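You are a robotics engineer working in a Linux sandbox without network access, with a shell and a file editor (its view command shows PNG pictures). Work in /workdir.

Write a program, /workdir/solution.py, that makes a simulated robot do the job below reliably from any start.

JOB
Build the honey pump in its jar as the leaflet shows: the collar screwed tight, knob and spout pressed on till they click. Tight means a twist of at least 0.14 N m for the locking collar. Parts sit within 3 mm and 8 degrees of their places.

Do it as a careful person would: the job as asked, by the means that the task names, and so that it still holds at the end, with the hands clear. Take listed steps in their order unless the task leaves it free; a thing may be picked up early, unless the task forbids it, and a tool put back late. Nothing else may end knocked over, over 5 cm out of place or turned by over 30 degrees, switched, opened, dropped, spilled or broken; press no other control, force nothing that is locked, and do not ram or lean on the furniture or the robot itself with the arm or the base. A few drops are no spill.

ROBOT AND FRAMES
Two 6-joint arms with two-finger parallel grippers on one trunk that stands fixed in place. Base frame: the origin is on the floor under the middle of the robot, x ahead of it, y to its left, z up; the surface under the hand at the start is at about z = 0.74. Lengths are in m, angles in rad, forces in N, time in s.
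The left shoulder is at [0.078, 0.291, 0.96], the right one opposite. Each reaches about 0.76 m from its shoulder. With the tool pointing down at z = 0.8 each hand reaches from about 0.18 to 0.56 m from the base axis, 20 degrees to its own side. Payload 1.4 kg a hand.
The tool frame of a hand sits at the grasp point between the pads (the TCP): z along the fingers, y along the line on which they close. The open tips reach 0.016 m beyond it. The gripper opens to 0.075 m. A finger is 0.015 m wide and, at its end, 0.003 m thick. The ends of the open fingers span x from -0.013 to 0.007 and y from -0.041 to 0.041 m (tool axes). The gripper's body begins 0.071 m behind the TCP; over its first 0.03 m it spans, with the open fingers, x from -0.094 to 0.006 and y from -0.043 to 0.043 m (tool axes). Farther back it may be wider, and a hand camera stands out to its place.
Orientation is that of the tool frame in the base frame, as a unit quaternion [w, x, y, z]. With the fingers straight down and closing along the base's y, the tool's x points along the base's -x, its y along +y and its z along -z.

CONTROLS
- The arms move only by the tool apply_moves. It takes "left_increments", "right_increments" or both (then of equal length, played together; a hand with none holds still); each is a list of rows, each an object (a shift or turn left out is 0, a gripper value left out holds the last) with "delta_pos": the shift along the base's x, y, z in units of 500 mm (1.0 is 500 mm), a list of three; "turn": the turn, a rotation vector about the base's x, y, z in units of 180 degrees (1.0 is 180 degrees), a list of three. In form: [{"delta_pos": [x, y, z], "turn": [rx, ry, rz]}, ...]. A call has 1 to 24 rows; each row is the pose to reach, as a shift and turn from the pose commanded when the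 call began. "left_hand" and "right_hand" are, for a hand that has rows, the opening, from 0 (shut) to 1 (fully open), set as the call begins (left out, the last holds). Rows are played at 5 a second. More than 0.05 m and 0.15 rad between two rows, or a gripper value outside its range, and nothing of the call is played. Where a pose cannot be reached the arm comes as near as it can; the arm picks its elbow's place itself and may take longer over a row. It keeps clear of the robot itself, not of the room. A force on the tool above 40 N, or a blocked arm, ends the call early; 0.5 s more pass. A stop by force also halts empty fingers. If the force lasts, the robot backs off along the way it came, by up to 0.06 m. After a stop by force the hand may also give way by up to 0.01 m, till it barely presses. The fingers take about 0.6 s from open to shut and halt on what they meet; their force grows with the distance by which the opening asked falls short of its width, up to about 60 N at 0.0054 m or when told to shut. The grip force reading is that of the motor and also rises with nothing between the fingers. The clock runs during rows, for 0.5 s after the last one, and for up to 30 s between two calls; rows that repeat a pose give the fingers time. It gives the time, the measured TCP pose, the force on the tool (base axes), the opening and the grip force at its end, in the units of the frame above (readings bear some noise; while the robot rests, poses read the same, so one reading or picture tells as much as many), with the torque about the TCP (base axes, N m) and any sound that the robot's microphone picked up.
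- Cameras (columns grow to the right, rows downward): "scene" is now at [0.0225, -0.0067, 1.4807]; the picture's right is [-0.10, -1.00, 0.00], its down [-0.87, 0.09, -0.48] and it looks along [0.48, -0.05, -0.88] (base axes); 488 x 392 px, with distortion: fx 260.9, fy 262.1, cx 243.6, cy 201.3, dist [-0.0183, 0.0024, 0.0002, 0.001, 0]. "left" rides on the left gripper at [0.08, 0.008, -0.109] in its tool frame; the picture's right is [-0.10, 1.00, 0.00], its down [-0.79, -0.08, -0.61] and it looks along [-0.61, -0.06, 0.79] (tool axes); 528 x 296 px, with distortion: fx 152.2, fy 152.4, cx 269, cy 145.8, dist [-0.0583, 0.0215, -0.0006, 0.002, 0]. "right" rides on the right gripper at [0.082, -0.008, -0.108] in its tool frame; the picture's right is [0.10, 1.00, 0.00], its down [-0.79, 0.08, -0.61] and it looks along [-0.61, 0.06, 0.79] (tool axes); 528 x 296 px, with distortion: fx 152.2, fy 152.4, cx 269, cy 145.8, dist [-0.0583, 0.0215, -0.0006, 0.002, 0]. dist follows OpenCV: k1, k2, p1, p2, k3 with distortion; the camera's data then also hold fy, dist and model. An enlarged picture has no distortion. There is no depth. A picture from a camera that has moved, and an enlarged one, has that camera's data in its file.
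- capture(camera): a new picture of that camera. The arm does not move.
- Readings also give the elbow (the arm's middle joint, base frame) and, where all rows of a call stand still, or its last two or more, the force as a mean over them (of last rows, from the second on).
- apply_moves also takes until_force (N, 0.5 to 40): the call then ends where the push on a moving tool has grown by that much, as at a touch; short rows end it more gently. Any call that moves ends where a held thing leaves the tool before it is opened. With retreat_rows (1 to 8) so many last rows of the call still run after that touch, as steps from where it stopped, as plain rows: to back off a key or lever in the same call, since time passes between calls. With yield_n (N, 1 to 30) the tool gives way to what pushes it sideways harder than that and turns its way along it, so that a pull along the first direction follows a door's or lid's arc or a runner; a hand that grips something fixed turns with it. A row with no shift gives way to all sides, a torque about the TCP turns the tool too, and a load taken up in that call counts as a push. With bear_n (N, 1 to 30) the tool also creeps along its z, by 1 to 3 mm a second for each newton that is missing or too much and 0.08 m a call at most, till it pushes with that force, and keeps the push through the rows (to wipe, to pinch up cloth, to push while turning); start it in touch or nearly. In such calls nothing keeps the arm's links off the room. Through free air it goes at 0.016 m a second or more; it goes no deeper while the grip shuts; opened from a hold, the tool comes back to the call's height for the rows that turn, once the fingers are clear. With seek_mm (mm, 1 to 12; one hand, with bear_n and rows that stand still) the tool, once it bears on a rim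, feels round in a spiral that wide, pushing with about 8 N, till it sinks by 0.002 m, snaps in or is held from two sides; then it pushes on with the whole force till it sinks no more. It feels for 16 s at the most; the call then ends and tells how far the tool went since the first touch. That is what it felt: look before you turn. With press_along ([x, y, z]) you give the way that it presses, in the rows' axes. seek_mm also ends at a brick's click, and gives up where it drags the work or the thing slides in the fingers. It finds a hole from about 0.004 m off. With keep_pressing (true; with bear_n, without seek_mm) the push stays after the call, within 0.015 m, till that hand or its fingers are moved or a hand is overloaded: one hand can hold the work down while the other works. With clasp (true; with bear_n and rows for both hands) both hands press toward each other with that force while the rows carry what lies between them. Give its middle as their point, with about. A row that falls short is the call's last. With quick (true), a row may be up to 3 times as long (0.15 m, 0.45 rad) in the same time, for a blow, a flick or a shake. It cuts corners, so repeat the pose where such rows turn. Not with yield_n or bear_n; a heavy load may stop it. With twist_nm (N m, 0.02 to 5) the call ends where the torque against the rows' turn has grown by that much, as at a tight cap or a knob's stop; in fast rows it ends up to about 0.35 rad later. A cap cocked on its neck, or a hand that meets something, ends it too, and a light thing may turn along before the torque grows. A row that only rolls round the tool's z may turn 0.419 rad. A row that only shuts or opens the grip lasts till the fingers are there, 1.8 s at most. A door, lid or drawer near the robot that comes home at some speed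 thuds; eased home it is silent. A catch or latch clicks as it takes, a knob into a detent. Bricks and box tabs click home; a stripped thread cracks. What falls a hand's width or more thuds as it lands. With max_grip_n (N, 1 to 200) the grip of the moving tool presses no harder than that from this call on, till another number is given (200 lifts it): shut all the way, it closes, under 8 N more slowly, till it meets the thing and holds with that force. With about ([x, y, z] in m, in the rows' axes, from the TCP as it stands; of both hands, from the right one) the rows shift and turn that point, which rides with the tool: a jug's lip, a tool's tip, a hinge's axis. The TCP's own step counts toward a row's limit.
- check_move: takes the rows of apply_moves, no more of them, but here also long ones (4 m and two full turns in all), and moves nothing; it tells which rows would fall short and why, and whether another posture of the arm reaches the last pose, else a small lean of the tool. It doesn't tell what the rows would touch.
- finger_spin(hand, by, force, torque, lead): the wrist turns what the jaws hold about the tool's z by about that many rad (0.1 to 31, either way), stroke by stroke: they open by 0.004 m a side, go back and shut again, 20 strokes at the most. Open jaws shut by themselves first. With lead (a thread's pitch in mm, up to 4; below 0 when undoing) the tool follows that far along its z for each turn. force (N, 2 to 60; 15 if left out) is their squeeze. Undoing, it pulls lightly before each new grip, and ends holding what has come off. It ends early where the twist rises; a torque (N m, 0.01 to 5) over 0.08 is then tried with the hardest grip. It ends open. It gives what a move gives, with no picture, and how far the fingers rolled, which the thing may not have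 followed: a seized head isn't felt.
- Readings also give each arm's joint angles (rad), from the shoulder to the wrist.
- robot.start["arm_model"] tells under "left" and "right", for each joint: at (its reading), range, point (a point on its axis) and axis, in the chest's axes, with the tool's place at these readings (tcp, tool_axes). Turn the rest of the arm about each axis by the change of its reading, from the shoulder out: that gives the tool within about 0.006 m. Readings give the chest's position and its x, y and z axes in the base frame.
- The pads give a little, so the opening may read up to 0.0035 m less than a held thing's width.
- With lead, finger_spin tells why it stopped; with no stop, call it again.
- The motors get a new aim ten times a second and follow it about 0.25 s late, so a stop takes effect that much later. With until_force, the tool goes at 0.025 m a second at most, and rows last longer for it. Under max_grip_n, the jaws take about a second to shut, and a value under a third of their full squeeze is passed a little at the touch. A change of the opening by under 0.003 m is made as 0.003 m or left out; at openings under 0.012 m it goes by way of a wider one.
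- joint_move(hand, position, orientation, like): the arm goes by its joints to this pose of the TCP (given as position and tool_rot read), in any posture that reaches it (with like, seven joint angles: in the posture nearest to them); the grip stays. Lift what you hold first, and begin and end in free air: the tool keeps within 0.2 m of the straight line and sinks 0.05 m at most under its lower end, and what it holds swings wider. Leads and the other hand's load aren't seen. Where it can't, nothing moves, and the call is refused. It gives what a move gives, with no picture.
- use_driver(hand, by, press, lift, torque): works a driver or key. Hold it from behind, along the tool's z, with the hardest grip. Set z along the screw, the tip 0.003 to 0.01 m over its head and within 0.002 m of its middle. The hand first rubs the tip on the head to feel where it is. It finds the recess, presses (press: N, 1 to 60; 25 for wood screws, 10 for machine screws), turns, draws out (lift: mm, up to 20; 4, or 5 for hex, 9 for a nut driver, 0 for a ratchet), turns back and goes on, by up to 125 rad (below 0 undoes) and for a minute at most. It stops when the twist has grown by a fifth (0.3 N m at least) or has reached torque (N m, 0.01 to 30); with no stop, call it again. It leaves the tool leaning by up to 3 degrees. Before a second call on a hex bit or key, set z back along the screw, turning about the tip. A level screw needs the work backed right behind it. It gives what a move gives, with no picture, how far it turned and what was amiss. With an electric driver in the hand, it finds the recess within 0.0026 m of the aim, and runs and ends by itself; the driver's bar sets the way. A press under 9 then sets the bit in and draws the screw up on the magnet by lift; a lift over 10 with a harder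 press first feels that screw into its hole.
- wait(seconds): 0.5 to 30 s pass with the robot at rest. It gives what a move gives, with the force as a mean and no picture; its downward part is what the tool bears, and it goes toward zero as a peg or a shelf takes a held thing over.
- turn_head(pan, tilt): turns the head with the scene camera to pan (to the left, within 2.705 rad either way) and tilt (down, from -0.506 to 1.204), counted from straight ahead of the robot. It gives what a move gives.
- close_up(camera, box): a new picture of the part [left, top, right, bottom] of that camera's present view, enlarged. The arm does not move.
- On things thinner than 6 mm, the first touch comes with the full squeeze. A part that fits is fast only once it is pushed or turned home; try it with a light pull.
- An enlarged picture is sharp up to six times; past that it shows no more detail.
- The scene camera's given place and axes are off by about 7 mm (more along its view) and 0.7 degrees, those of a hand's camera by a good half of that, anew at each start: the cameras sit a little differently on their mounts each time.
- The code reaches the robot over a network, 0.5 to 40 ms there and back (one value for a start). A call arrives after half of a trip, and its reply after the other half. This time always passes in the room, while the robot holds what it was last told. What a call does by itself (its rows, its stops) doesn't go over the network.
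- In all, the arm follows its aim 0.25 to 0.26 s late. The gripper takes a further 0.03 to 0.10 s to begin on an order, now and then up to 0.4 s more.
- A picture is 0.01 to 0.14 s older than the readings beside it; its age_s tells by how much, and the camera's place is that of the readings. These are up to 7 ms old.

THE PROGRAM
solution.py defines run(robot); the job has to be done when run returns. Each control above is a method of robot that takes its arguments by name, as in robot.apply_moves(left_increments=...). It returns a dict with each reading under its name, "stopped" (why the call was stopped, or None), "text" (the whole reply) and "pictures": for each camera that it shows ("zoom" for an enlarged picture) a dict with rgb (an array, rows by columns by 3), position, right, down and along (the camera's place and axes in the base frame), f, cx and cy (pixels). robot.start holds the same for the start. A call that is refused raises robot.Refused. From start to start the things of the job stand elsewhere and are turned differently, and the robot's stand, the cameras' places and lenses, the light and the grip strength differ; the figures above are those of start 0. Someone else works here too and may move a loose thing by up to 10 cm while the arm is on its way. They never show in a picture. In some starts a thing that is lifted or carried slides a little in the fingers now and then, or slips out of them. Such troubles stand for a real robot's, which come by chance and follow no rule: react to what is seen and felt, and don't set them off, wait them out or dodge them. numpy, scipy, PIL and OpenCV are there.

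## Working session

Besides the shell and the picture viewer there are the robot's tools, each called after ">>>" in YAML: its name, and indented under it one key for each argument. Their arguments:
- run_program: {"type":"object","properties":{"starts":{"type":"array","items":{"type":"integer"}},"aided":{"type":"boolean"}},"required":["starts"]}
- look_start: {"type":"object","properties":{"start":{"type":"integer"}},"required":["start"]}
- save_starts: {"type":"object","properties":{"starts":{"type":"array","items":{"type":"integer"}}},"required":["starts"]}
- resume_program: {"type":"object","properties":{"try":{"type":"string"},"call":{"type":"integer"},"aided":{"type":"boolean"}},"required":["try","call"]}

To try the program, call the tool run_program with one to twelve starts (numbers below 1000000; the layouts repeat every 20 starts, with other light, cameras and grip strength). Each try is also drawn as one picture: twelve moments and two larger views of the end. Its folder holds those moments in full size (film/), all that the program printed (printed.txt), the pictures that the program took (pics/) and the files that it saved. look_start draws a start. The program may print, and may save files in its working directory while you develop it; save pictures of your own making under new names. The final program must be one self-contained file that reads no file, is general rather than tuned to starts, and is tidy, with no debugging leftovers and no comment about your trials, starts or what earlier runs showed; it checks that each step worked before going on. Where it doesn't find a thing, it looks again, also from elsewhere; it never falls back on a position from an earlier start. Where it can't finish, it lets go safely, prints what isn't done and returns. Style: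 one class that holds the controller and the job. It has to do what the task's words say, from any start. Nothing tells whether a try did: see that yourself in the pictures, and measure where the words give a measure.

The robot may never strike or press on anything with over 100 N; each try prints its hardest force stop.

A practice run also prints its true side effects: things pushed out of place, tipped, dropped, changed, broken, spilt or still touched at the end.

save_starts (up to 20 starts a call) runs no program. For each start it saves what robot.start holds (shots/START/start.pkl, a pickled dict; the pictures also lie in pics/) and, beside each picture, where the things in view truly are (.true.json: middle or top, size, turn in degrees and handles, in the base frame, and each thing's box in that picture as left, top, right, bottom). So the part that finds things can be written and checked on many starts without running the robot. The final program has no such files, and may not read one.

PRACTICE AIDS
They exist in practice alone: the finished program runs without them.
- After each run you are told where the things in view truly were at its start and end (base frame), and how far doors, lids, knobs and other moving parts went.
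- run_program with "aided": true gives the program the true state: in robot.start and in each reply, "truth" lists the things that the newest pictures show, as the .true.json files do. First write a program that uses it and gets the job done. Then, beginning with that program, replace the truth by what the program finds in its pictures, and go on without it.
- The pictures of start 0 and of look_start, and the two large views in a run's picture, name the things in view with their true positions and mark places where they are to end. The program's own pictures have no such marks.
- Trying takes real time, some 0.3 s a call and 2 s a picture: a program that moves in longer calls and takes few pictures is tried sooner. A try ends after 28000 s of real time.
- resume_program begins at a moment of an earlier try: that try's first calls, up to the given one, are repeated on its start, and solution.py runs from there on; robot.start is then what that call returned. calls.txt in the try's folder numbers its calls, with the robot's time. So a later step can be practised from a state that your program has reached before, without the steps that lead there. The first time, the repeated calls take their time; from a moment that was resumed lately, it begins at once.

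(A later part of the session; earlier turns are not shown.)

```bash
cd /workdir; ls; cat src/d_wfind.py; grep -n "COLLAR_HOME" src/*.py
```

```text
__pycache__
build.py
dev
kin0.py
lg
mont.py
old
pics
runs
shots
solution.py
src
start0
sv.py
tab.py


# ---------------------------------------------------------------- finding loose parts

SEARCH_AREA = grid(steps(-230, 270, 5), steps(-340, 330, 5), [0]) * MM
SEARCH_AREA = SEARCH_AREA[clearance(pose(SEARCH_AREA), beads([Z], 8), [thing("", KEEP_OUT), thing("", JAR)]) > 0]


def ground(points):
    """The height of the board or the table under points."""
    x, y = points[..., 0] / MM, points[..., 1] / MM
    return -BOARD_THICK * MM * ((np.abs(x - np.mean(BOARD_X)) > np.ptp(BOARD_X) / 2 - 2) | (np.abs(y) > BOARD_Y[1] - 2))


def on_pump(frame):
    """Whether a part in this pose is in the jar or over it."""
    return (np.abs(frame[..., :2, 3]) < (44 * MM, 70 * MM)).all(-1)


def headroom(form, frames):
    """How far a shape in these poses is above the board, and how far above the table beside it."""
    if frames.ndim > 2 and len(frames) > 2000:
        return np.hstack([headroom(form, batch) for batch in batches(frames, 2000)])
    points = np.vstack([form.edges[form.edges[:, 6] == 0, :3], form.corners])
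    points = carry(frames.astype(np.float32), points[thinned(len(points), 173)]).astype(np.float32)
    floor = ground(points)
    return np.array([np.where(side, points[..., 2] - floor, 1).min(-1) for side in (floor == 0, floor < 0)])


def leveller(part, frames):
    """The turns that bring a part from these poses to the nearest way in which it lies on a flat top."""
    up = frames[..., 2, :3]
    if part.round:
        nearest = part.ups[np.abs(np.arccos(up[..., 2:].clip(-1, 1)) - np.arccos(part.ups[:, 2])).argmin(-1)]
        nearest = nearest * Z + unit(up * (1, 1, 0)) * nearest[..., :1]
    else:
        nearest = part.ups[(up @ part.ups.T).argmax(-1)]
    return pose(part.shape.middle, swing(up, nearest)) @ pose(-part.shape.middle)


def steadiness(part, frames):
    """1 for poses in which a part lies flat or leans across the board's edge, 0 for those in which it can't rest."""
    room = np.abs(headroom(part.shape, frames))
    lean = length(rotvec(leveller(part, frames)[..., :3, :3]))
    return 1 / (1 + np.minimum(room.max(0) / (3 * MM), lean / (5 * DEG) + room.min(0) / (3 * MM)) ** 2)


def lay_flat(part, frames):
    frames = frames @ inverse(leveller(part, frames))
    frames[..., 2, 3] -= headroom(part.shape, frames).min(0)
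    return frames


def sketches(form, count=40):
    """A shape's visible outline, thinned out, from each of many sides."""
    if not hasattr(form, "sides"):
        height, turn = np.linspace(-0.995, 0.995, 200), 2.39996 * np.arange(200)
        form.sides = np.c_[np.sqrt(1 - height ** 2)[:, None] * np.c_[np.cos(turn), np.sin(turn)], height]
        form.sketches = []
        for eye in form.middle + 0.45 * form.sides:
            points, tangents = contour(form, eye)
            seen = np.flatnonzero(~hidden(eye, points, [thing("", form)]))
            form.sketches.append(np.c_[points, tangents][seen[np.linspace(0, len(seen) - 1, count).astype(int)]])
        form.sketches = np.array(form.sketches, np.float32)
    return form.sides, form.sketches


def tints(view):
    """Where the picture is red, where yellow and where neither of these nor green."""
    red, green, blue = np.moveaxis(cv2.GaussianBlur(view.rgb, (0, 0), 1).astype(np.float32) + 8, 2, 0)
    masks = {"red": (red > 1.9 * green) & (red > 1.9 * blue), "yellow": (green > 1.6 * blue) & (red > 0.9 * green)}
    masks["plain"] = ~(masks["red"] | masks["yellow"] | (green > 1.15 * np.maximum(red, blue)))
    masks["red"] |= (cv2.dilate(np.uint8(masks["red"]), np.ones((25, 25))) > 0) & (red + green + blue < 150)
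    return masks


def clues(view):
    """What a view shows beyond the things that are known: its other edges, and which pixels those things cover."""
    back = inverse(placed(view.chain))
    covered, explained = np.zeros((2, *view.size[::-1]), np.uint8)
    scale = view.focal[0] * MM / length(back[:3, 3])
    for item in view.things:
        _, pixels, normals = outline(view, item, view.things)
        for pixel, along in zip(pixels, normals[:, ::-1] * (3.5, -3.5) * scale):
            cv2.line(explained, *np.int32([pixel - along, pixel + along]).tolist(), 1, 3)
        for piece in item.shape.solids if item.name not in ("board", "table", "room") else ():
            corners = carry(back @ placed(item.chain), piece.corners)
            hull = cv2.convexHull(np.int32(project(view, corners[corners[:, 2] > 0.03]).clip(-3000, 3000)))
            if hull is not None and (piece.reach > 12 * MM or item.name != "stands"):
                for mask in [covered] if item.name == "jar" else [covered, explained]:
                    cv2.fillConvexPoly(mask, hull, 1)
    return Record(view=view, back=back, scale=scale, distances=edge_distances(view, explained > 0), tints=tints(view),
                  covered=cv2.erode(covered, np.ones((3, 3))) > 0)


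def evidence(clue, tint, tolerance):
    """Eight maps of how much an outline pixel speaks for a part of this tint."""
    blur = max(tolerance * clue.scale, 1.0)
    close = 1 / (1 + (clue.distances / np.float32(blur)) ** 2)
    tinted = cv2.dilate(np.uint8(clue.tints[tint]), np.ones((2 * int(blur) + 3,) * 2)) > 0
    worth = np.where(tinted, close - 0.5 * close.mean(0) + (-0.2 if tint == "plain" else 0.1), -0.25)
    return worth * ~clue.covered


def weigh(form, frames, clue, maps):
    """How much a view speaks for each of these poses of a shape."""
    if len(frames) > 5000:
        return np.concatenate([weigh(form, batch, clue, maps) for batch in batches(frames, 5000)])
    frames = (clue.back @ frames).astype(np.float32)
    middles = carry(frames, form.middle)
    off = np.abs(project(clue.view, middles) - clue.view.size / 2) - clue.view.size / 2
    seen = np.flatnonzero(off.max(1) < form.reach / MM * clue.scale / 2)
    sides, library = sketches(form)
    sketch = library[(-(middles[seen, None] @ frames[seen, :3, :3])[:, 0] @ sides.T).argmax(1)]
    turned = frames[seen, :3, :3].swapaxes(1, 2)
    local, tangents = sketch[..., :3] @ turned + frames[seen, None, :3, 3], sketch[..., 3:] @ turned
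    along = tangents[..., :2] - local[..., :2] * (tangents[..., 2:] / local[..., 2:])
    scores = np.zeros(len(frames))
    scores[seen] = look_up(maps, project(clue.view, local), along[..., ::-1] * np.float32((1, -1))).mean(1)
    return scores


def busy_places(found, tint, area):
    """The places on the board and around it at which nearly all views show something of this tint."""
    places = area + np.outer(ground(area) + 10 * MM, Z)
    votes = np.zeros((2, len(places)))
    for clue in found:
        size = 2 * int(12 * clue.scale) + 1
        marks = (clue.distances.min(0) < 1) & (cv2.dilate(np.uint8(clue.tints[tint]), np.ones((3, 3))) > 0)
        busy = cv2.blur(np.float32(marks), (size, size)) * size > 0.8
        states = np.broadcast_to(np.where(clue.covered, 0, 2 - busy), (8,) + busy.shape)
        state = look_up(states, project(clue.view, carry(clue.back, places)), places)
        votes += state == 1, state == 2
    return places[votes[0] > 3 * votes[1]]


def likely_poses(part, found, chance, area=SEARCH_AREA):
    """A few poses of a part that the views speak for, bred from random ones on the ground."""
    places, form, count = busy_places(found, part.tint, area), part.shape, part.tries
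    if not len(places):
        return []
    places = chance.choice(places, count) + chance.normal(0, 3 * MM, (count, 3))
    at_edge = np.ptp(ground(places[:, None] + hoop(form.reach, 0, count=8)), axis=1) > 0
    leans = chance.normal(0, 0.35, (count, 3)) * np.outer(chance.random(count) < 0.05 + 0.5 * at_edge, (1, 1, 0))
    frames = (pose(places, rot(leans)) @ spin(Z, chance.uniform(0, 2 * np.pi, count))
              @ pose(rotation=swing(chance.choice(part.ups, count), Z))
              @ chance.choice(part.symmetries, count) @ pose(-form.middle))
    frames[:, 2, 3] -= headroom(form, frames).min(0)
    for tolerance in 3 + form.reach / 0.025, 4, 3.2, 2.5, 2, 1.5, 1.2:
        scores = sum(weigh(form, frames, clue, evidence(clue, part.tint, tolerance)) for clue in found)
        order = np.argsort(-scores)[:2000]
        frames = frames[order]
        frames = frames[np.argsort(-scores[order] * (tolerance + steadiness(part, frames)))]
        kinds = np.c_[carry(frames, form.middle)[:, :2] / 0.01, frames[:, :3, 2] / 0.4, frames[:, :3, 1] / 0.4]
        kinds = kinds[:, :5 if part.round else 8].round()
        best = frames[np.sort(np.unique(kinds, axis=0, return_index=True)[1])[:int(12 * tolerance ** 2)]]
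        spread = 0.5 * tolerance * MM * np.array([1, 1, 1] + [2 / form.reach] * 2 + [(2 + 9 * part.round) / form.reach])
        changes = chance.normal(0, spread * chance.uniform(0.3, 1.5, (4000, 1)))
        frames = twisted(np.resize(best, (4000, 4, 4)) @ pose(form.middle), changes) @ pose(-form.middle)
        frames[:2000] = lay_flat(part, frames[:2000])
        frames[2000:3600, 2, 3] -= headroom(form, frames[2000:3600]).min(0)
        frames[-len(best):] = best
    return list(best[:4])


def fit_part(part, link, views, slacks=(1.5 * MM, 0.8 * MM, 0)):
    """Fits a loose part to the views; one that lies nearly flat is taken to lie flat."""
    def hold():
        if "ball" in part.name:
            link.pose = pose(link.pose[:3, 3])
        flat = lay_flat(part, link.pose)
        if length(twist(flat, link.pose) / np.repeat([4 * MM, 0.2 * MM / part.shape.reach + 6 * DEG], 3)) < 1:
            link.pose = flat
    return fit(views, [link], slacks, [part.name], hold)


def showing(views, part, *chain):
    """The same views, with a part taken to be at the end of this chain, or with none, left out."""
    added = [thing(part.name, part.shape, *chain)] if chain else []
    return [Record(**{**vars(view), "things": [item for item in view.things if item.name != part.name] + added})
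            for view in views]


def knob_likeness(view, frame):
    """How well red fills the knob's outline and ends there; seen from below, it has to show its dark hole."""
    camera, corners = placed(view.chain), carry(frame, SHAPES["knob"].corners)
    middle = carry(frame, SHAPES["knob"].middle)
    rim = corners[cv2.convexHull(np.float32(project(view, carry(inverse(camera), corners))), returnPoints=False)[:, 0]]
    rim = rim[~hidden(camera[:3, 3], rim, view.things, start=50 * MM)]
    if not len(rim):
        return 0.0
    red, green, _ = np.moveaxis(colours(view, middle + np.multiply.outer((0.88, 1.12), rim - middle)), 2, 0)
    inside, outside = red > 1.5 * green
    hole, face = colours(view, carry(frame, np.array([hoop(2.5, 0), hoop(12, 0)]) * MM))[..., 0].mean(1)
    holeless = unit(camera[:3, 3] - middle) @ frame[:3, 2] < -0.3 and hole > 0.75 * face
    return (inside & ~outside).mean() * (0.2 if holeless else 1)


def support(part, frame, clue):
    """How much a view speaks for a pose of a part."""
    score = weigh(part.shape, frame[None], clue, evidence(clue, part.tint, 1.2))[0]
    if score > 0 and "ball" in part.name:
        red, _, blue = colours(clue.view, frame[None, :3, 3])[0]
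        return score * (red > 0.65 * blue)
    return score * knob_likeness(clue.view, frame) ** 2 if score > 0 and part.name == "knob" else score


def best_fit(part, frames, found):
    """The best fitting node for a part from these poses on, and how much views from several places speak for it."""
    best = -1.0, None
    if part.name == "knob" and len(frames):
        frames = [*frames, lay_flat(part, pose(carry(frames[0], part.shape.middle)))]
    for frame in frames:
        link = node(frame, 3 * MM, 5 * DEG)
        fit_part(part, link, showing([clue.view for clue in found], part, link))
        places = {}
        for clue in found:
            places.setdefault(id(clue.view.chain[0]), []).append(support(part, link.pose, clue))
        scores = np.sort([max(each, key=abs) for each in places.values()])
        score = (scores.sum() - 0.5 * scores[-1]) * (0.6 + 0.4 * steadiness(part, link.pose))
        astray = length((SEARCH_AREA - carry(link.pose, part.shape.middle))[:, :2]).min() > 8 * MM
        if not astray and not on_pump(pose(carry(link.pose, part.shape.corners))).any():
            best = max(best, (score, link), key=lambda item: item[0])
    return best
src/c_parts.py:9:COLLAR_WIDTH, COLLAR_HOME = 42.3 * MM, 94 * MM
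src/j_plan.py:109:        frames = pose(np.r_[self.rest_pose(self.kit.collar)[:2, 3], COLLAR_HOME]) @ turns
src/l_job.py:151:        home = pose(np.r_[self.rest_pose(collar)[:2, 3], COLLAR_HOME])
src/l_job.py:163:        collar.seat.height = COLLAR_HOME
```

```bash
cd /workdir; cat src/i_survey.py; cat /tmp/sp.py; cat dev/rp.py
```

```text
    # ---- finding the parts

    def look_over(self, gaze, places):
        """Views of the whole board from the scene camera, and from both hands along a line of sight."""
        def worth(sights):
            return sights[:, :3, 2] @ gaze + 0.5 * np.abs(sights[:, 1, 1] * gaze[2])
        for arm in self.arms:
            self.park(arm)
        views, screens = self.scene_views(), self.standing(*[part for part in self.parts if not part.done])
        for arm in self.arms:
            for around in np.multiply(places, (1, arm.side, 1)):
                if self.go_to_watch(arm, around, (0.34, 0.39, 0.45), worth, screens):
                    views += self.look(arm, around, 0.135)[1:]
            self.park(arm)
        return views

    def search(self, part, views, afresh):
        """The best fit of a part to some views: where it is guessed to be, and afresh anywhere else as well."""
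        found = [clues(view) for view in views]
        frames = part.guesses + (part.homes + likely_poses(part, found, self.chance) if afresh else [])
        return best_fit(part, frames, found)

    def survey(self, views):
        """Places every loose part that the views show; one that they don't speak against stays where it was."""
        loose = [part for part in self.parts if not part.done and len(part.chain) < 2]
        earlier = {part.name: part.chain for part in loose}
        for part in loose:
            part.guesses = [placed(part.chain)] if part.chain else part.guesses
            part.chain, views = (), showing(views, part)
        order = "knob ring lid body collar spout plunger spring ball".split()
        for afresh in False, True:
            for part in sorted(loose, key=lambda part: order.index(part.name.split()[-1])):
                if not part.chain and (afresh or part.guesses):
                    score, link = self.search(part, views, afresh)
                    if score > (0.1 if afresh else 0.18):
                        part.chain = link,
                    elif score > -0.05 and not afresh:
                        part.chain = earlier[part.name]
                    views = showing(views, part, *part.chain)
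        for part in loose:
            part.views = views
        return views

    def confirm(self, arm, part, afresh=False):
        """Refines a loose part's place by a hand's camera; one that isn't there is forgotten."""
        if on_pump(placed(part.chain)):
            return self.watch(part, placed(part.chain), [arm])
        middle, radius = carry(placed(part.chain), part.shape.middle), part.shape.reach + 30 * MM
        views = part.views or [self.snap(self.scene, middle, radius)]
        views = showing(views + self.look(arm, middle, radius)[1:], part)
        found, link = [clues(view) for view in views], node(placed(part.chain), 3 * MM, 5 * DEG)
        if afresh:
            near = SEARCH_AREA[length((SEARCH_AREA - middle)[:, :2]) < 20 * MM]
            score, best = best_fit(part, [link.pose, *likely_poses(part, found, self.chance, near)], found)
            link = best if score > 0 else link
        fit_part(part, link, showing(views, part, link), (3 * MM, 2 * MM, 1 * MM, 0.5 * MM, 0))
        part.chain, part.views = (link,), views
        outlined, visible = agreement(showing(views[-1:], part, link), part.name)
        if outlined < (0.29 if afresh else 0.22 * (visible > 30)) and support(part, link.pose, found[-1]) < 0.08:
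            part.chain, part.views, part.guesses = (), views[-1:], []
        return bool(part.chain)

    def watch(self, part, frame, hands):
        """Places a part that is on the pump, near a pose; one that the cameras don't show there is forgotten."""
        link = node(frame, *part.seat.play)
        around, radius = carry(frame, part.shape.middle), part.shape.reach + 25 * MM
        views = [self.look(hand, around, radius)[1] for hand in hands] + [self.snap(self.scene, around, radius)]
        views = showing(views, part, link)
        shifts = grid(steps(-4, 4, 1), steps(-4, 4, 1), steps(-8, 16, 1)) * MM
        scores = sum(try_motions(view, pose(shifts), 1.5, [part.name]) for view in views) - length(shifts * (30, 30, 8))
        scores -= 30 * np.maximum(part.seat.height - frame[2, 3] - shifts[:, 2], 0)
        link.pose, link.prior = pose(shifts[scores.argmax()] * [(1, 1, 1), Z]) @ frame
        fit(views, [link], np.array([1.5, 1, 0.6, 0]) * MM, [part.name])
        part.chain = (link,) if agreement(views, part.name)[0] > part.seat.plainness else ()
        return bool(part.chain)

    def view_closely(self, point, distances, worth, **options):
        """Sends the nearer hand, or else the other one, to look at a point; gives those that got there."""
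        for arm in sorted(self.arms, key=lambda arm: length(arm.foot[:3, 3] - point)):
            self.park(self.other(arm))
            if not arm.part and self.go_to_watch(arm, point, distances, worth, **options):
                return [arm]
        return []

    def inspect(self, part):
        """Has a close look at a loose part from a new side; a round one should show an end, to tell which it is."""
        frame = placed(part.chain)
        middle = carry(frame, part.shape.middle)
        seen = unit([X, *[middle - placed(view.chain)[:3, 3] for view in part.views]])

        def worth(sights):
            return (np.minimum(angle_between(sights[:, None, :3, 2], seen).min(1), 0.6)
                    + np.minimum(np.abs(sights[:, :3, 2] @ frame[:3, 2]), 0.6) * part.round)
        hands = self.view_closely(middle, (0.26, 0.32, 0.4), worth, screens=self.standing(part))
        return not hands or self.confirm(hands[0], part, afresh=True)

    def locate(self, part):
        views = []
        for gaze, places in ROUNDS:
            if part.chain and self.inspect(part):
                return
            refuting = part.views * (len(part.views) == 1)
            views = self.survey(views + refuting + self.look_over(gaze, places))
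        if not part.chain or not self.inspect(part):
            raise RuntimeError(f"the {part.name} was not found")

    def find_parts(self):
        views = []
        for gaze, places in ROUNDS:
            if not all(part.chain for part in self.parts):
                views = self.survey(views + self.look_over(gaze, places))
import sys; sys.path.insert(0,'/workdir/dev')
from rp import *
job.save_state=lambda *a: None
class K(Job):
    def shot(s,*a,**k): pass
    def search(s,part,views,afresh):
        if part.name=='spout' and afresh:
            found=[clues(v) for v in views]; pickle.dump((views,),open('/tmp/spv.pkl','wb'))
            pl=busy_places(found,part.tint,SEARCH_AREA); print('places',len(pl),(length((pl-(-.13,-.249,0))[:,:2])<.05).sum())
            import collections; print(collections.Counter(map(tuple,(pl[:,:2]/.05).round().astype(int)*50)).most_common(12))
            for k in range(3):
                fr=likely_poses(part,found,s.chance)
                for f in fr: print((carry(f,part.shape.middle)/MM).round(),f[2,:3].round(2),'%.2f'%best_fit(part,[f],found)[0],np.round([support(part,f,c) for c in found],2))
            raise KeyError('stop')
        return super().search(part,views,afresh)
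replay('070_start215',K)
"""replays a run's tape offline"""
import sys; sys.path.insert(0,'/workdir/dev')
from job import *
import job
def replay(run,cls=Job,state=None,call=0,last=1e9,verbose=1,log='/tmp/rp/log.txt'):
    os.makedirs('/tmp/rp',exist_ok=True); os.chdir('/tmp/rp'); LOG[0]=open(log,'w') if log else None
    if state:
        J,n=load(f'{run}/{state}'); spy=Spy(Replay(run,n)); spy.n=n; J.robot=spy; J.troubles=RuntimeError,ValueError; refresh(J); J.__class__=cls
    else: spy=Spy(Replay(run)); J=cls(spy); J.layout=int(run.split('start')[1].split('_')[0])%20
    spy.last=last; J.references,J.most_troubles,J.verbose=False,99,verbose
    try: J.build()
    except (KeyError,StopIteration) as e: print('end',spy.n,repr(e))
    return J
```

```bash
cd /workdir; cat dev/job.py; ls runs | tail -50; grep -n "survey" runs/070_start215/log.txt | head -20; df -h /tmp | tail -1
```

```text
"""dev harness: logs the methods, saves overlays and states"""
import sys; sys.path.insert(0,'/workdir/dev')
from kit import *
import kit
SHOTS=[]; LOG=[None]
def truth_err(J,part):
    T=truth_of(J.layout); n=part.name.split()[-1]
    if n not in T or n=='ball' or 'jar' not in T or not part.chain: return ''
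    o=np.array(T['jar']['centre'])*(1,1,0)+(0,0,.754); F=placed(part.chain)
    tilt=angle_between(F[:3,2],Z)/DEG; tt=T[n].get('tilt',0)
    if n in('ring','spring'): tilt=min(tilt,180-tilt); tt=min(tt,180-tt)
    return '%.1f/%.0f'%(length(carry(F,part.shape.middle)+o-T[n]['centre'])/MM,tilt-tt)
def layout_of(): return int(os.getcwd().split('start')[-1].split('_')[0])%20
class Slim(pickle.Pickler):
    def persistent_id(s,o): return 'T' if isinstance(o,np.ndarray) and o.dtype==np.float32 and o.ndim==3 and o.shape[2]==3 and o.shape[0]>200 else None
class Fat(pickle.Unpickler):
    def persistent_load(s,pid): return None
def load(path):
    J,n=Fat(open('/workdir/runs/'+path+'.pkl','rb')).load(); T={}
    for p in J.parts:
        for v in p.views:
            if v.tensor is None:
                if id(v.rgb) not in T: T[id(v.rgb)]=make_view(dict(rgb=v.rgb,f=1,cx=0,cy=0,position=Z,right=X,down=Y,along=Z)).tensor
                v.tensor=T[id(v.rgb)]
    return J,n
def save_state(J,name):
    if isinstance(J.robot.r,Replay): return
    r,t=J.robot,J.troubles; J.robot=J.troubles=None
    with open(name+'.pkl','wb') as f: Slim(f).dump((J,r.n))
    J.robot,J.troubles=r,t; P(f'== state {name} at call {r.n}')
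def desc(t): return 'tilt %.0f head %.0f'%(angle_between(t[:3,2],-Z)/DEG,np.arctan2(t[1,2],t[0,2])/DEG)
def P(*a): print(*a,flush=True,file=LOG[0] or sys.stdout)
def where(part):
    if not part.chain: return 'nowhere'
    F=placed(part.chain); return f"{(F[:3,3]/MM).round(1)} {(rotvec(F[:3,:3])/DEG).round(1) if not part.round else (F[:3,2]).round(2)}"
LAST={}
def recorded(name):
    f=getattr(core,name)
    def g(*a,**k):
        r=f(*a,**k); LAST[name]=a,r
        if name=='best_fit': a[0].score=r[0]
        if name=='colours': LAST['cols']=LAST.get('cols',[])[-1:]+[(a,r)]
        if name=='lock_on': LAST['locked']=r
        if name=='kit_agreement' and len(a[0])==4: P('   scene agreement %.2f'%r)
        return r
    setattr(core,name,g)
for n in 'agreement best_fit colours fit lock_on kit_agreement'.split(): recorded(n)
class Job(HoneyPump):
    verbose=1
    def tag(s): return f'[{s.robot.n}]'
    def shot(s,views,text,names=None):
        for k,v in enumerate(views):
            im=draw(v,1,rad=.55,text=f'{s.robot.n} {text}' if not k else '',names=names)
            views[k]=v; SHOTS.append(cv2.resize(im,(round(im.shape[1]*296/im.shape[0]),296)))
        os.makedirs('s',exist_ok=True); cv2.imwrite(f's/{s.robot.n:04d}.jpg',np.hstack(SHOTS),[1,90]); SHOTS.clear()
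    def take(s,reply):
        super().take(reply)
        extra=[l[:170] for l in reply['text'].split('\n') if not l.startswith(('time_s','left_','right_','chest','head pan','left joints','right joints','stops so far'))]
        if extra: P(s.tag(),'!!',extra,[a.angles.round(2) for a in s.arms] if 'reach' in reply['text'] else '')
    def persist(s,step,*a):
        name=step.__name__+('_'+a[0].name.replace(' ','_') if a else ''); s.finished=getattr(s,'finished',[])
        if name in s.finished: return True
        def logged(*a):
            try: step(*a)
            except Exception as e:
                tb=traceback.extract_tb(e.__traceback__)
                P(s.tag(),'TROUBLE',name,repr(e)[:200],' < '.join(f.name for f in tb[::-1] if f.filename.endswith('core.py')))
                if not isinstance(e,RuntimeError): P(traceback.format_exc())
                s.trouble_count=getattr(s,'trouble_count',0)+1
                if s.trouble_count>s.most_troubles: raise KeyError('too many troubles')
                raise
        ok=super().persist(logged,*a)
        P(s.tag(),'DONE' if ok else 'FAILED',name,'t=%.0f'%s.reply['time_s'])
        if ok:
            s.finished.append(name)
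            if name=='find_kit': P('   leaflet',s.leaflet[0].shape is LEAFLET_ROOM,(placed(s.leaflet[0].chain)[:2,3]/MM).round())
            else: save_state(s,name.replace('install_',''))
        return ok
    def survey(s,views):
        V=super().survey(views)
        P(s.tag(),'survey',len(V),' | '.join(f'{p.name[:4]} {p.score:.2f} {truth_err(s,p) or bool(p.chain)}' for p in s.parts if not p.done and len(p.chain)<2))
        mont([draw(v,1,rad=.6) for v in V[-8:]],f'survey{s.robot.n}.png',4,1); return V
    def confirm(s,arm,part,afresh=False):
        was=placed(part.chain); r=super().confirm(arm,part,afresh)
        if on_pump(was): return r
        (V,_),(ag,_)=LAST['agreement']; sc=support(part,placed(V[0].things[-1].chain),clues(showing(V,part)[0]))
        P(s.tag(),'confirm',part.name,arm.name,'%.2f'%sc,'agree %.2f'%ag,truth_err(s,part),mm(twist(was,placed(part.chain))) if r else 'GONE')
        s.shot(V,f'{part.name} {sc:.2f}'); return r
    def plan_pick(s,part):
        t=time.process_time(); r=super().plan_pick(part); P(s.tag(),'plan',part.name,r.arm.name,np.round([r.cost,r.risk],2),'w %.1f'%(r.width/MM),desc(placed(part.chain)@r.grip@r.skew),'SKEW%.0f'%(length(rotvec(r.skew[:3,:3]))/DEG)*bool(not r.along),'at',where(part),'%.0fs'%(time.process_time()-t)); return r
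    def plan_drag(s,part,limit):
        t=time.process_time(); r=super().plan_drag(part,limit); P(s.tag(),'plan_drag',r and (r[0].name,desc(r[1]),(r[2]/MM).round()),'%.0fs'%(time.process_time()-t)); return r
    def set_down(s,arm,*a):
        part=arm.part; r=super().set_down(arm,*a); P(s.tag(),'set_down',r,where(part),a[2:]); return r
    def put(s,arm,turn,depth):
        P(s.tag(),'put',arm.part.name,arm.name,desc(s.tool_over(arm,arm.part.seat.gates[0],turn,0)),depth/MM,'cost %.1f'%s.seat_costs(arm,arm.part,s.holding(arm)).min())
        h=super().put(arm,turn,depth); P(s.tag(),'  in, offset',(s.offset(arm,arm.part.seat.gates[-1],turn)/MM).round(1),'helpers',len(h)); return h
    def lower(s,arm,gate,turn,depth,*a):
        n=s.robot.n; r=super().lower(arm,gate,turn,depth,*a)
        if not r or s.robot.n>n+3: P(s.tag(),'  LOWER',arm.part.name,r,depth/MM,(s.offset(arm,gate,turn)/MM).round(1))
        return r
    def line_up(s,arm,tool,direction,within,point=(0,0,0)):
        e=lambda: ((carry(arm.tool.pose,point)-carry(tool,point))/MM).round(1)
        n=s.robot.n; m0=e()
        try: super().line_up(arm,tool,direction,within,point)
        finally:
            if s.verbose and s.robot.n>n: P(s.tag(),'  line_up',s.robot.n-n,m0,'->',e())
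    def watch(s,part,frame,hands):
        r=super().watch(part,frame,hands); (V,_),(ag,_)=LAST['agreement']
        P(s.tag(),'watch',part.name,'%.2f'%ag,where(part),np.round([agreement([v],part.name)[0] for v in V],2)); s.shot(V,'watch '+part.name); return r
    def peer(s,part):
        LAST['cols']=[]; r=super().peer(part)
        if len(LAST['cols'])==2:
            ((v,a),A),(_,B)=LAST['cols']
            P(s.tag(),'peer',part.name,r,'n',len(a),'spot %.0f rim %.0f ratio %.2f'%(A.mean(),B.mean(),A.mean()/B.mean()))
            s.shot([v],'peer '+part.name,names=['x'])
        else: P(s.tag(),'peer',part.name,'NO POSTURE')
        return r
    def look(s,arm,around,radius):
        LAST['locked']=None; was=arm.tool.pose; sd=np.sqrt(np.diag(np.linalg.inv(arm.tool.weight))); V=super().look(arm,around,radius)
        d=twist(was,arm.tool.pose); a=[kit_agreement([v]) for v in V]; n=sum(agreement(V[:1],k)[1] for k in LANDMARKS)
        if s.verbose>1 or a[0]<.45 or length(d[:3])>5*MM or LAST['locked']: P(s.tag(),'  look',arm.name,'LOCK %.2f'%LAST['locked'] if LAST['locked'] is not None else '',desc(was),'moved',mm(d),'sd %.1f %.2f'%(length(sd[:3])/MM,length(sd[3:])/DEG),'kit %.2f %.2f n %d'%(*a,n),arm.angles.round(2))
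        return V
    def follow_kit(s):
        was=s.scene.chain[0]; super().follow_kit()
        if s.scene.chain[0] is not was: P(s.tag(),'KIT MOVED',mm(twist(np.eye(4),s.scene.chain[0].prior@inverse(was.prior))))
    def find_route(s,arm,goal,strays,margin):
        t=time.process_time(); r=super().find_route(arm,goal,strays,margin); t=time.process_time()-t
        if strays: P(s.tag(),'   route',arm.name,margin,r is not None,'%.1fs'%t,arm.angles.round(2),goal.round(2),(s.gaps(arm,np.array([arm.angles,goal]),s.standing())/MM).round())
        return r
    def turn_collar(s,arm,stroke,*a,**k):
        v,s.verbose=s.verbose,0
        try: r=super().turn_collar(arm,stroke,*a,**k)
        finally: s.verbose=v
        P(s.tag(),"  stroke",arm.name,len(stroke) if len(a[1])==1 else 9,r); return r
    def glide(s,arm,tool,*a,**k):
        r=super().glide(arm,tool,*a,**k)
        if s.verbose>1 or not r or arm.push: P(s.tag(),'  glide',arm.push,((arm.tool.pose-tool)[:3,3]/MM).round(1),'F',s.reply[arm.name+'_wrist_force'],s.reply[arm.name+'_ft_torque'])
        return r
    def shove(s,arm,tool,force):
        r=super().shove(arm,tool,force); P(s.tag(),'  shove',force,r,((arm.tool.pose-tool)[:3,3]/MM).round(1),(rotvec(arm.tool.pose[:3,:3]@tool[:3,:3].T)/DEG).round(1),'F',s.reply[arm.name+'_wrist_force']); return r
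    def grasp(s,arm,width,*a):
        s.widths=[]
        try: super().grasp(arm,width,*a)
        finally:
            if s.verbose: P(s.tag(),'  grasp %.1f ->'%(width/MM),np.round(s.widths,1),'%.0fN'%s.reply[arm.name+'_grasp_force'])
    def set_fingers(s,arm,*a):
        super().set_fingers(arm,*a); s.widths=getattr(s,'widths',[])[-4:]+[arm.width/MM]
    def measure(s,arm,around,radius,helpers=(),hosts=()):
        held=arm.part.chain[1]; was=held.pose; F0=s.held_pose(arm); H=[placed(h.chain) for h in hosts]; super().measure(arm,around,radius,helpers,hosts); V=LAST['fit'][0][0]; V=V[1::2]+V[-1:]
        d=held.pose@inverse(was); F=s.held_pose(arm)
        P(s.tag(),'measure',arm.part.name,'slip',mm(twist(np.eye(4),d)),'at',(F[:3,3]/MM).round(1),(F[:2,2]/DEG).round(1),'agree',np.round([agreement([v],arm.part.name)[0] for v in V],2),*[f'host {where(h)}' for h in hosts if h.chain])
        s.shot(V,'measure '+arm.part.name)
def resume(robot,path):
    spy=Spy(robot); J,spy.n=load(path); J.robot=spy; J.troubles=RuntimeError,ValueError,robot.Refused
    refresh(J); J.reply=robot.start; return spy,J
def refresh(J):
    for p,q in zip(J.parts,kit_parts()):
        for k,v in vars(q).items():
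            if k not in('chain','views','done','guesses','over_pump','tried') or not hasattr(p,k): setattr(p,k,v)
    J.leaflet=getattr(J,'leaflet',[]); J.set_seats(); J.trouble_count=0; J.swaying=False
def offline(path):
    J,n=load(path); J.robot=Record(n=n); refresh(J); return J
def near(J,arm,q,w=None,within=.06):
    f=true_links(arm,q); w=arm.width if w is None else w
    for it in J.standing():
        it=Record(**{**vars(it),'margin':0})
        r=[min(clearance(f[6]@pose(s*w/2*Y),FINGER_BEADS[s],[it],.1) for s in(-1,1)),clearance(f[6],PALM_BEADS,[it],.1)]+[clearance(f[k],b,[it],.1) for k,b in LIMB_BEADS.items()]
        if min(r)<within: print('   ',it.name,(np.array(r)/MM).round())
def play(robot,state=None,references=False,most=6,verbose=1,last=1e9,cls=None):
    t0=time.time(); LOG[0]=open('log.txt','w')
    if state: spy,J=resume(robot,state)
    else: spy=Spy(robot); J=(cls or Job)(spy); J.layout=layout_of()
    spy.last=last
    if not isinstance(robot,Replay): spy.record()
    J.references,J.most_troubles,J.verbose=references,most,verbose
    try: J.build()
    except Exception as e: P(traceback.format_exc()); print('CRASH',repr(e))
    import resource; print('real %.0f cpu %.0f mem %.0f'%(time.time()-t0,time.process_time(),resource.getrusage(0).ru_maxrss/1e3))
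class Only(Job):
    """builds only the named parts, fakes the others, and fetches the last one"""
    names=('body','lid','collar')
    def build(s):
        s.persist(s.find_kit); s.persist(s.find_parts)
        for p in s.parts:
            if p.name==s.names[-1]: s.persist(s.bring,p); P('FETCHED',bool(s.holder(p))); return
            if p.name in s.names:
                if not s.persist(s.install,p): return
            elif not p.done:
                if p.chain: s.fixtures.append(thing('left over',p.shape,*p.chain))
                p.chain=() if p.seat.shades else (node(s.rest_pose(p)),); p.done=True
class Short(Job):
    """only finds the kit and the parts"""
    def build(s):
        if s.persist(s.find_kit):
            P('rests',[a.rests[0].round(1) for a in s.arms],'kit at',(s.arms[0].shoulder@inverse(s.arms[0].foot))[:3,3]-truth_of(s.layout)['jar']['centre'])
            s.persist(s.find_parts); s.follow_kit()
            for a in s.arms: P(a.name,'foot flaw',mm(a.flaws[:6]))
063_start1003
063_start1004
063_start1005
063_start1006
063_start1007
063_start1008
063_start1009
063_start1010
063_start1011
066_start1000
066_start3001
066_start3004
066_start3005
066_start3006
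066_start3034
066_start43
066_start46
067_start1000
067_start1002
067_start1003
067_start3005
067_start3006
067_start3034
067_start43
067_start46
068_start1000
068_start1002
068_start1003
068_start147
068_start148
068_start149
068_start150
068_start152
068_start154
068_start156
068_start157
068_start3005
069_start1003
070_start200
070_start201
070_start204
070_start206
070_start208
070_start211
070_start213
070_start214
070_start215
070_start217
070_start218
070_start219
7:[35] survey 8 body 0.75 0.7/0 | firs 0.57 True | seco 0.26 True | spri 0.40 0.9/0 | plun 0.57 1.7/0 | lid 0.56 0.7/0 | coll 0.85 0.9/-1 | ring 1.25 0.5/2 | knob 1.87 1.4/0 | spou -1.00 False
8:[61] survey 16 body 1.26 0.5/0 | firs 0.77 True | seco 0.27 True | spri 0.40 0.9/0 | plun 0.59 1.7/0 | lid 0.83 0.5/0 | coll 0.83 0.8/-1 | ring 1.24 0.5/2 | knob 2.69 1.1/0 | spou -1.00 False
9:[83] survey 24 body 1.99 0.5/0 | firs 1.21 True | seco 0.49 True | spri 0.81 0.8/0 | plun 0.92 1.4/0 | lid 1.40 0.6/0 | coll 1.42 0.8/-1 | ring 2.22 0.5/2 | knob 4.17 1.1/0 | spou -1.00 False
10:[105] survey 32 body 2.54 0.6/0 | firs 1.58 True | seco 0.76 True | spri 0.95 0.8/0 | plun 1.26 1.5/0 | lid 1.61 0.5/0 | coll 1.94 0.8/-1 | ring 3.08 0.6/2 | knob 4.75 1.1/0 | spou -1.00 False
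11:[127] survey 40 body 2.84 0.6/0 | firs 1.89 True | seco 0.90 True | spri 1.02 0.9/0 | plun 1.39 1.4/0 | lid 1.90 0.5/0 | coll 2.55 0.8/-1 | ring 3.52 0.6/2 | knob 7.21 1.1/0 | spou -1.00 False
193:[843] survey 9 knob 2.72 86.3/0 | spou -1.00 False
220:[942] survey 8 spou -1.00 False
221:[968] survey 16 spou -1.00 False
222:[990] survey 24 spou -1.00 False
223:[1012] survey 32 spou -1.00 False
224:[1034] survey 40 spou -1.00 False
227:[1060] survey 8 spou -1.00 False
228:[1086] survey 16 spou -1.00 False
229:[1108] survey 24 spou -1.00 False
230:[1130] survey 32 spou -1.00 False
231:[1152] survey 40 spou -1.00 False
234:[1178] survey 8 spou -1.00 False
235:[1204] survey 16 spou -1.00 False
236:[1226] survey 24 spou -1.00 False
237:[1248] survey 32 spou -1.00 False
/dev/vda        252G   28G   54G  35% /
```

```bash
cd /workdir; cat src/c_parts.py; sed -n 140,200p src/l_job.py
```

```text
# ---------------------------------------------------------------- the kit

BARREL, OUTLET = (0, 20), (0, -26)
BOARD_X, BOARD_Y, BOARD_THICK, TABLE_HEIGHT = (-170, 110), (-270, 270), 14, 0.74
TEES = (-125, 115), (-125, 205)
JAR_TOP, LID_THICK = 90, 3.6
COLLAR_WIDTH, COLLAR_HOME = 42.3 * MM, 94 * MM

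BOARD = box(BOARD_X, BOARD_Y, (-BOARD_THICK, 0), 6, foot=False)
STANDS = shape(
    cylinder(16.7, 0, 13.8, (-50, 205), 12.4), cylinder(6.7, 0, 13.7, (-50, 125)),
    cylinder(13.8, 0, 16.4, (-80, -216), 8.9), box((-134.5, -123), (-223.8, -208.2), (0, 46.8), foot=False),
    *[cylinder(7.3, 0, 7, tee, rims=(0,)) for tee in TEES],
    *[box(xs, ys, (0, 16.3), foot=False) for xs in ((-56, -24), (24, 56)) for ys in ((-82, -76), (76, 82))],
    *[solid(grid(xs, ys, (0, 16))) for xs in ((-56, -49), (49, 56)) for ys in ((-76, -51), (51, 76))])
JAR = shape(
    edge(oblong(46, 72.7, 5, JAR_TOP + 0.2), 0, 3), edge(oblong(48, 75, 6, JAR_TOP - 0.3), 0, 3),
    edge([(-48, y, z) for y, z in ((50, 35.2), (50, 68.4), (-50, 68.4), (-50, 35.2), (50, 35.2))], 0, 3),
    *[edge([(x, y, 18), (x, y, 88)], 6, 3) for x, y in grid((-42, 42), (-69, 69))],
    solid(np.vstack([oblong(48, 75, 6, z) for z in (0, JAR_TOP)]), np.vstack([oblong(46, 73, 4, z) for z in (4, 99)])))
TABLE = shape(solid(grid((-235, 450), (-900, 330), (-60, -BOARD_THICK))))
LANDMARKS = "board", "stands", "jar"
# Room that the hands leave alone, for what stands beside the board.
KEEP_OUT = shape(solid(np.vstack([oblong(100, 90, 60, -14), oblong(85, 75, 60, 70), oblong(50, 40, 39, 130)])
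                       + (-15, -420, 0)),
                 solid(grid((-200, 150), (-900, -530), (-14, 50))))
# The leaflet leans behind the board: its outline and print, the room that it takes, and all room that it may take.
LEAFLET = shape(*[box((0, 0.1), ys, zs, 8) for ys, zs in (((-211, 211), (0, 307)), ((-192, -114), (32, 81)))],
                *[edge([(0, y, 10), (0, y, 277)], 0, 8) for y in (-102, 0, 102)],
                *[edge([(0, -203, z), (0, 203, z)], 0, 8) for z in (97, 186)])
LEAFLET_ROOM, LEAFLET_RANGE = (
    shape(solid([(x, y, z) for x, z in ((-ahead, -20), (-ahead, 315), (140, 70)) for y in (-half, half)]))
    for ahead, half in ((4, 216), (35, 280)))


def body_shape():
    return shape(box((-19, 19), (-41, 41), (0, 7.6)), cylinder(15.8, 7.6, 82, BARREL, 11.9, ()),
                 cylinder(19.2, 82, 85.6, BARREL, 11.9), cylinder(15.8, 85.6, 112, BARREL, 11.9, (1,)),
                 circle(15.8, 7.6, BARREL), cylinder(12.25, 7.6, 103.7, OUTLET, 9.1))


def lid_shape():
    holes = (16.9, BARREL), (13.35, OUTLET)
    return shape(box((-48, 48), (-75, 75), (0, LID_THICK), 3, [drum([(r, -1), (r, 5)], at) for r, at in holes]),
                 *[circle(r, z, at) for r, at in holes for z in (0, LID_THICK)],
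                 box((33.5, 43), (-24.4, 24.4), (LID_THICK, 28)))


def spring_shape():
    turns = np.linspace(0, 9.5, 300)
    wire = np.c_[10.05 * np.cos(2 * np.pi * turns), 10.05 * np.sin(2 * np.pi * turns),
                 np.interp(turns, (1.05, 8.45), (1.1, 54.1))]
    return shape(edge(wire, 0.9, 4), solid(drum([(11, 0), (11, 55)])), opaque=False)


def knob_shape():
    dome = [(11.2 + 7.7 * np.cos(turn), 15.2 + 7.7 * np.sin(turn)) for turn in np.linspace(0, 1.57, 4)]
    return shape(edge([(0, 0, 0), (0, 0, 15.2)], 18.9), circle(18.9, 0), circle(5, 0),
                 circle(11.2, 15.2, rounding=7.7), solid(drum([(18.9, 0)] + dome), drum([(5, -1), (5, 12)])))


def spout_shape():
    bend = [(-11.6 * (1 - np.cos(turn)), 0, 24.1 + 11.6 * np.sin(turn)) for turn in np.linspace(0, np.pi / 2, 4)]
    path = np.array([(0, 0, 13.4), *bend, (-65.8, 0, 35.7), (-78.5, 0, 18.3)])
    mouth = hoop(5.3, 0) @ swing(Z, path[-1] - path[-2]).T + path[-1]
    return shape(cylinder(8.35, -14.5, 0, rims=()), circle(7.1, -16), cylinder(12.5, 0, 13.4),
                 pipe(path, 5.3), edge(mouth, 0, 1.5))


SHAPES = {
    "body": body_shape(),
    "ball": sphere(8),
    "spring": spring_shape(),
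    "plunger": shape(cylinder(11.25, 0, 13), cylinder(4.85, 13, 83.4, rims=(1,)), circle(3.7, 85),
                     solid(drum([(4.85, 83.4), (3.7, 85)]))),
    "lid": lid_shape(),
    "collar": shape(cylinder(21.15, 0, 23, bore=16.5, rims=(0,)), cylinder(21.15, 23, 26, bore=5.6, rims=(1,))),
    "ring": cylinder(11.8, 0, 11, bore=5.5),
    "knob": knob_shape(),
    "spout": spout_shape(),
}
                break
        arm.push = 0.0
        self.set_fingers(arm, COLLAR_WIDTH + RELEASE)
        reached = length(stroke - arm.angles).argmin()
        self.drive(arm, [*stroke[reached:0:-2], stroke[0]])
        return felt

    def tighten(self, collar):
        """Screws the collar down; once it resists, its twist is measured in a slow turn with a hard grip."""
        arm, grips = self.plan_strokes()
        self.set_fingers(arm, COLLAR_WIDTH + RELEASE)
        home = pose(np.r_[self.rest_pose(collar)[:2, 3], COLLAR_HOME])
        self.travel(arm, home @ grips[0] @ pose(-APPROACH * Z))
        self.look(arm, home[:3, 3], 50 * MM)
        self.close_in(arm, home @ grips[0], grips[0, :3, 2])
        stroke = np.array([motor_angles(arm, home @ grip) for grip in grips])
        for _ in range(350 // len(stroke)):
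            if (self.turn_collar(arm, stroke, 28, [stroke[::2]], 0.9, twist_nm=0.2) > 0.5 * TIGHT
                    and TIGHT < self.turn_collar(arm, stroke, 45, stroke[1:11, None], 0.25) < np.inf):
                break
        else:
            raise RuntimeError("the collar does not come tight")
        self.back_off(arm, COLLAR_WIDTH + RELEASE)
        collar.seat.height = COLLAR_HOME
        if not self.seated(collar):
            raise RuntimeError("the collar is tight, but not down on the lid")

    def stand_down(self):
        """Clears the hands from the work; what they hold is set down on the board."""
        for arm in self.arms:
            arm.push = 0.0
            with contextlib.suppress(*self.troubles):
                close = self.gaps(arm, arm.angles[None], self.standing())[0] < 12 * MM
                if arm.part:
                    if close or on_pump(self.held_pose(arm)):
                        self.lift(arm)
                    self.set_down(arm, self.free_spots(arm.part, arm.part.rests))
                elif close:
                    self.back_off(arm, arm.width + RELEASE)
        for arm in self.arms:
            with contextlib.suppress(*self.troubles):
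                self.park(arm)

    def persist(self, step, *arguments):
        """Tries a step till it works; tells whether it did."""
        for _ in range(ATTEMPTS):
            try:
                if self.scene.chain and step != self.find_kit:
                    self.follow_kit()
                step(*arguments)
                return True
            except self.troubles as trouble:
                print(f"Trouble: {trouble}.")
                self.stand_down()
        return False

    def build(self):
        tasks = [("find the kit", self.find_kit), ("find the parts", self.find_parts)]
        for part in self.parts:
            tasks.append((f"fit the {part.name}", self.install, part))
            if part is self.kit.collar:
```

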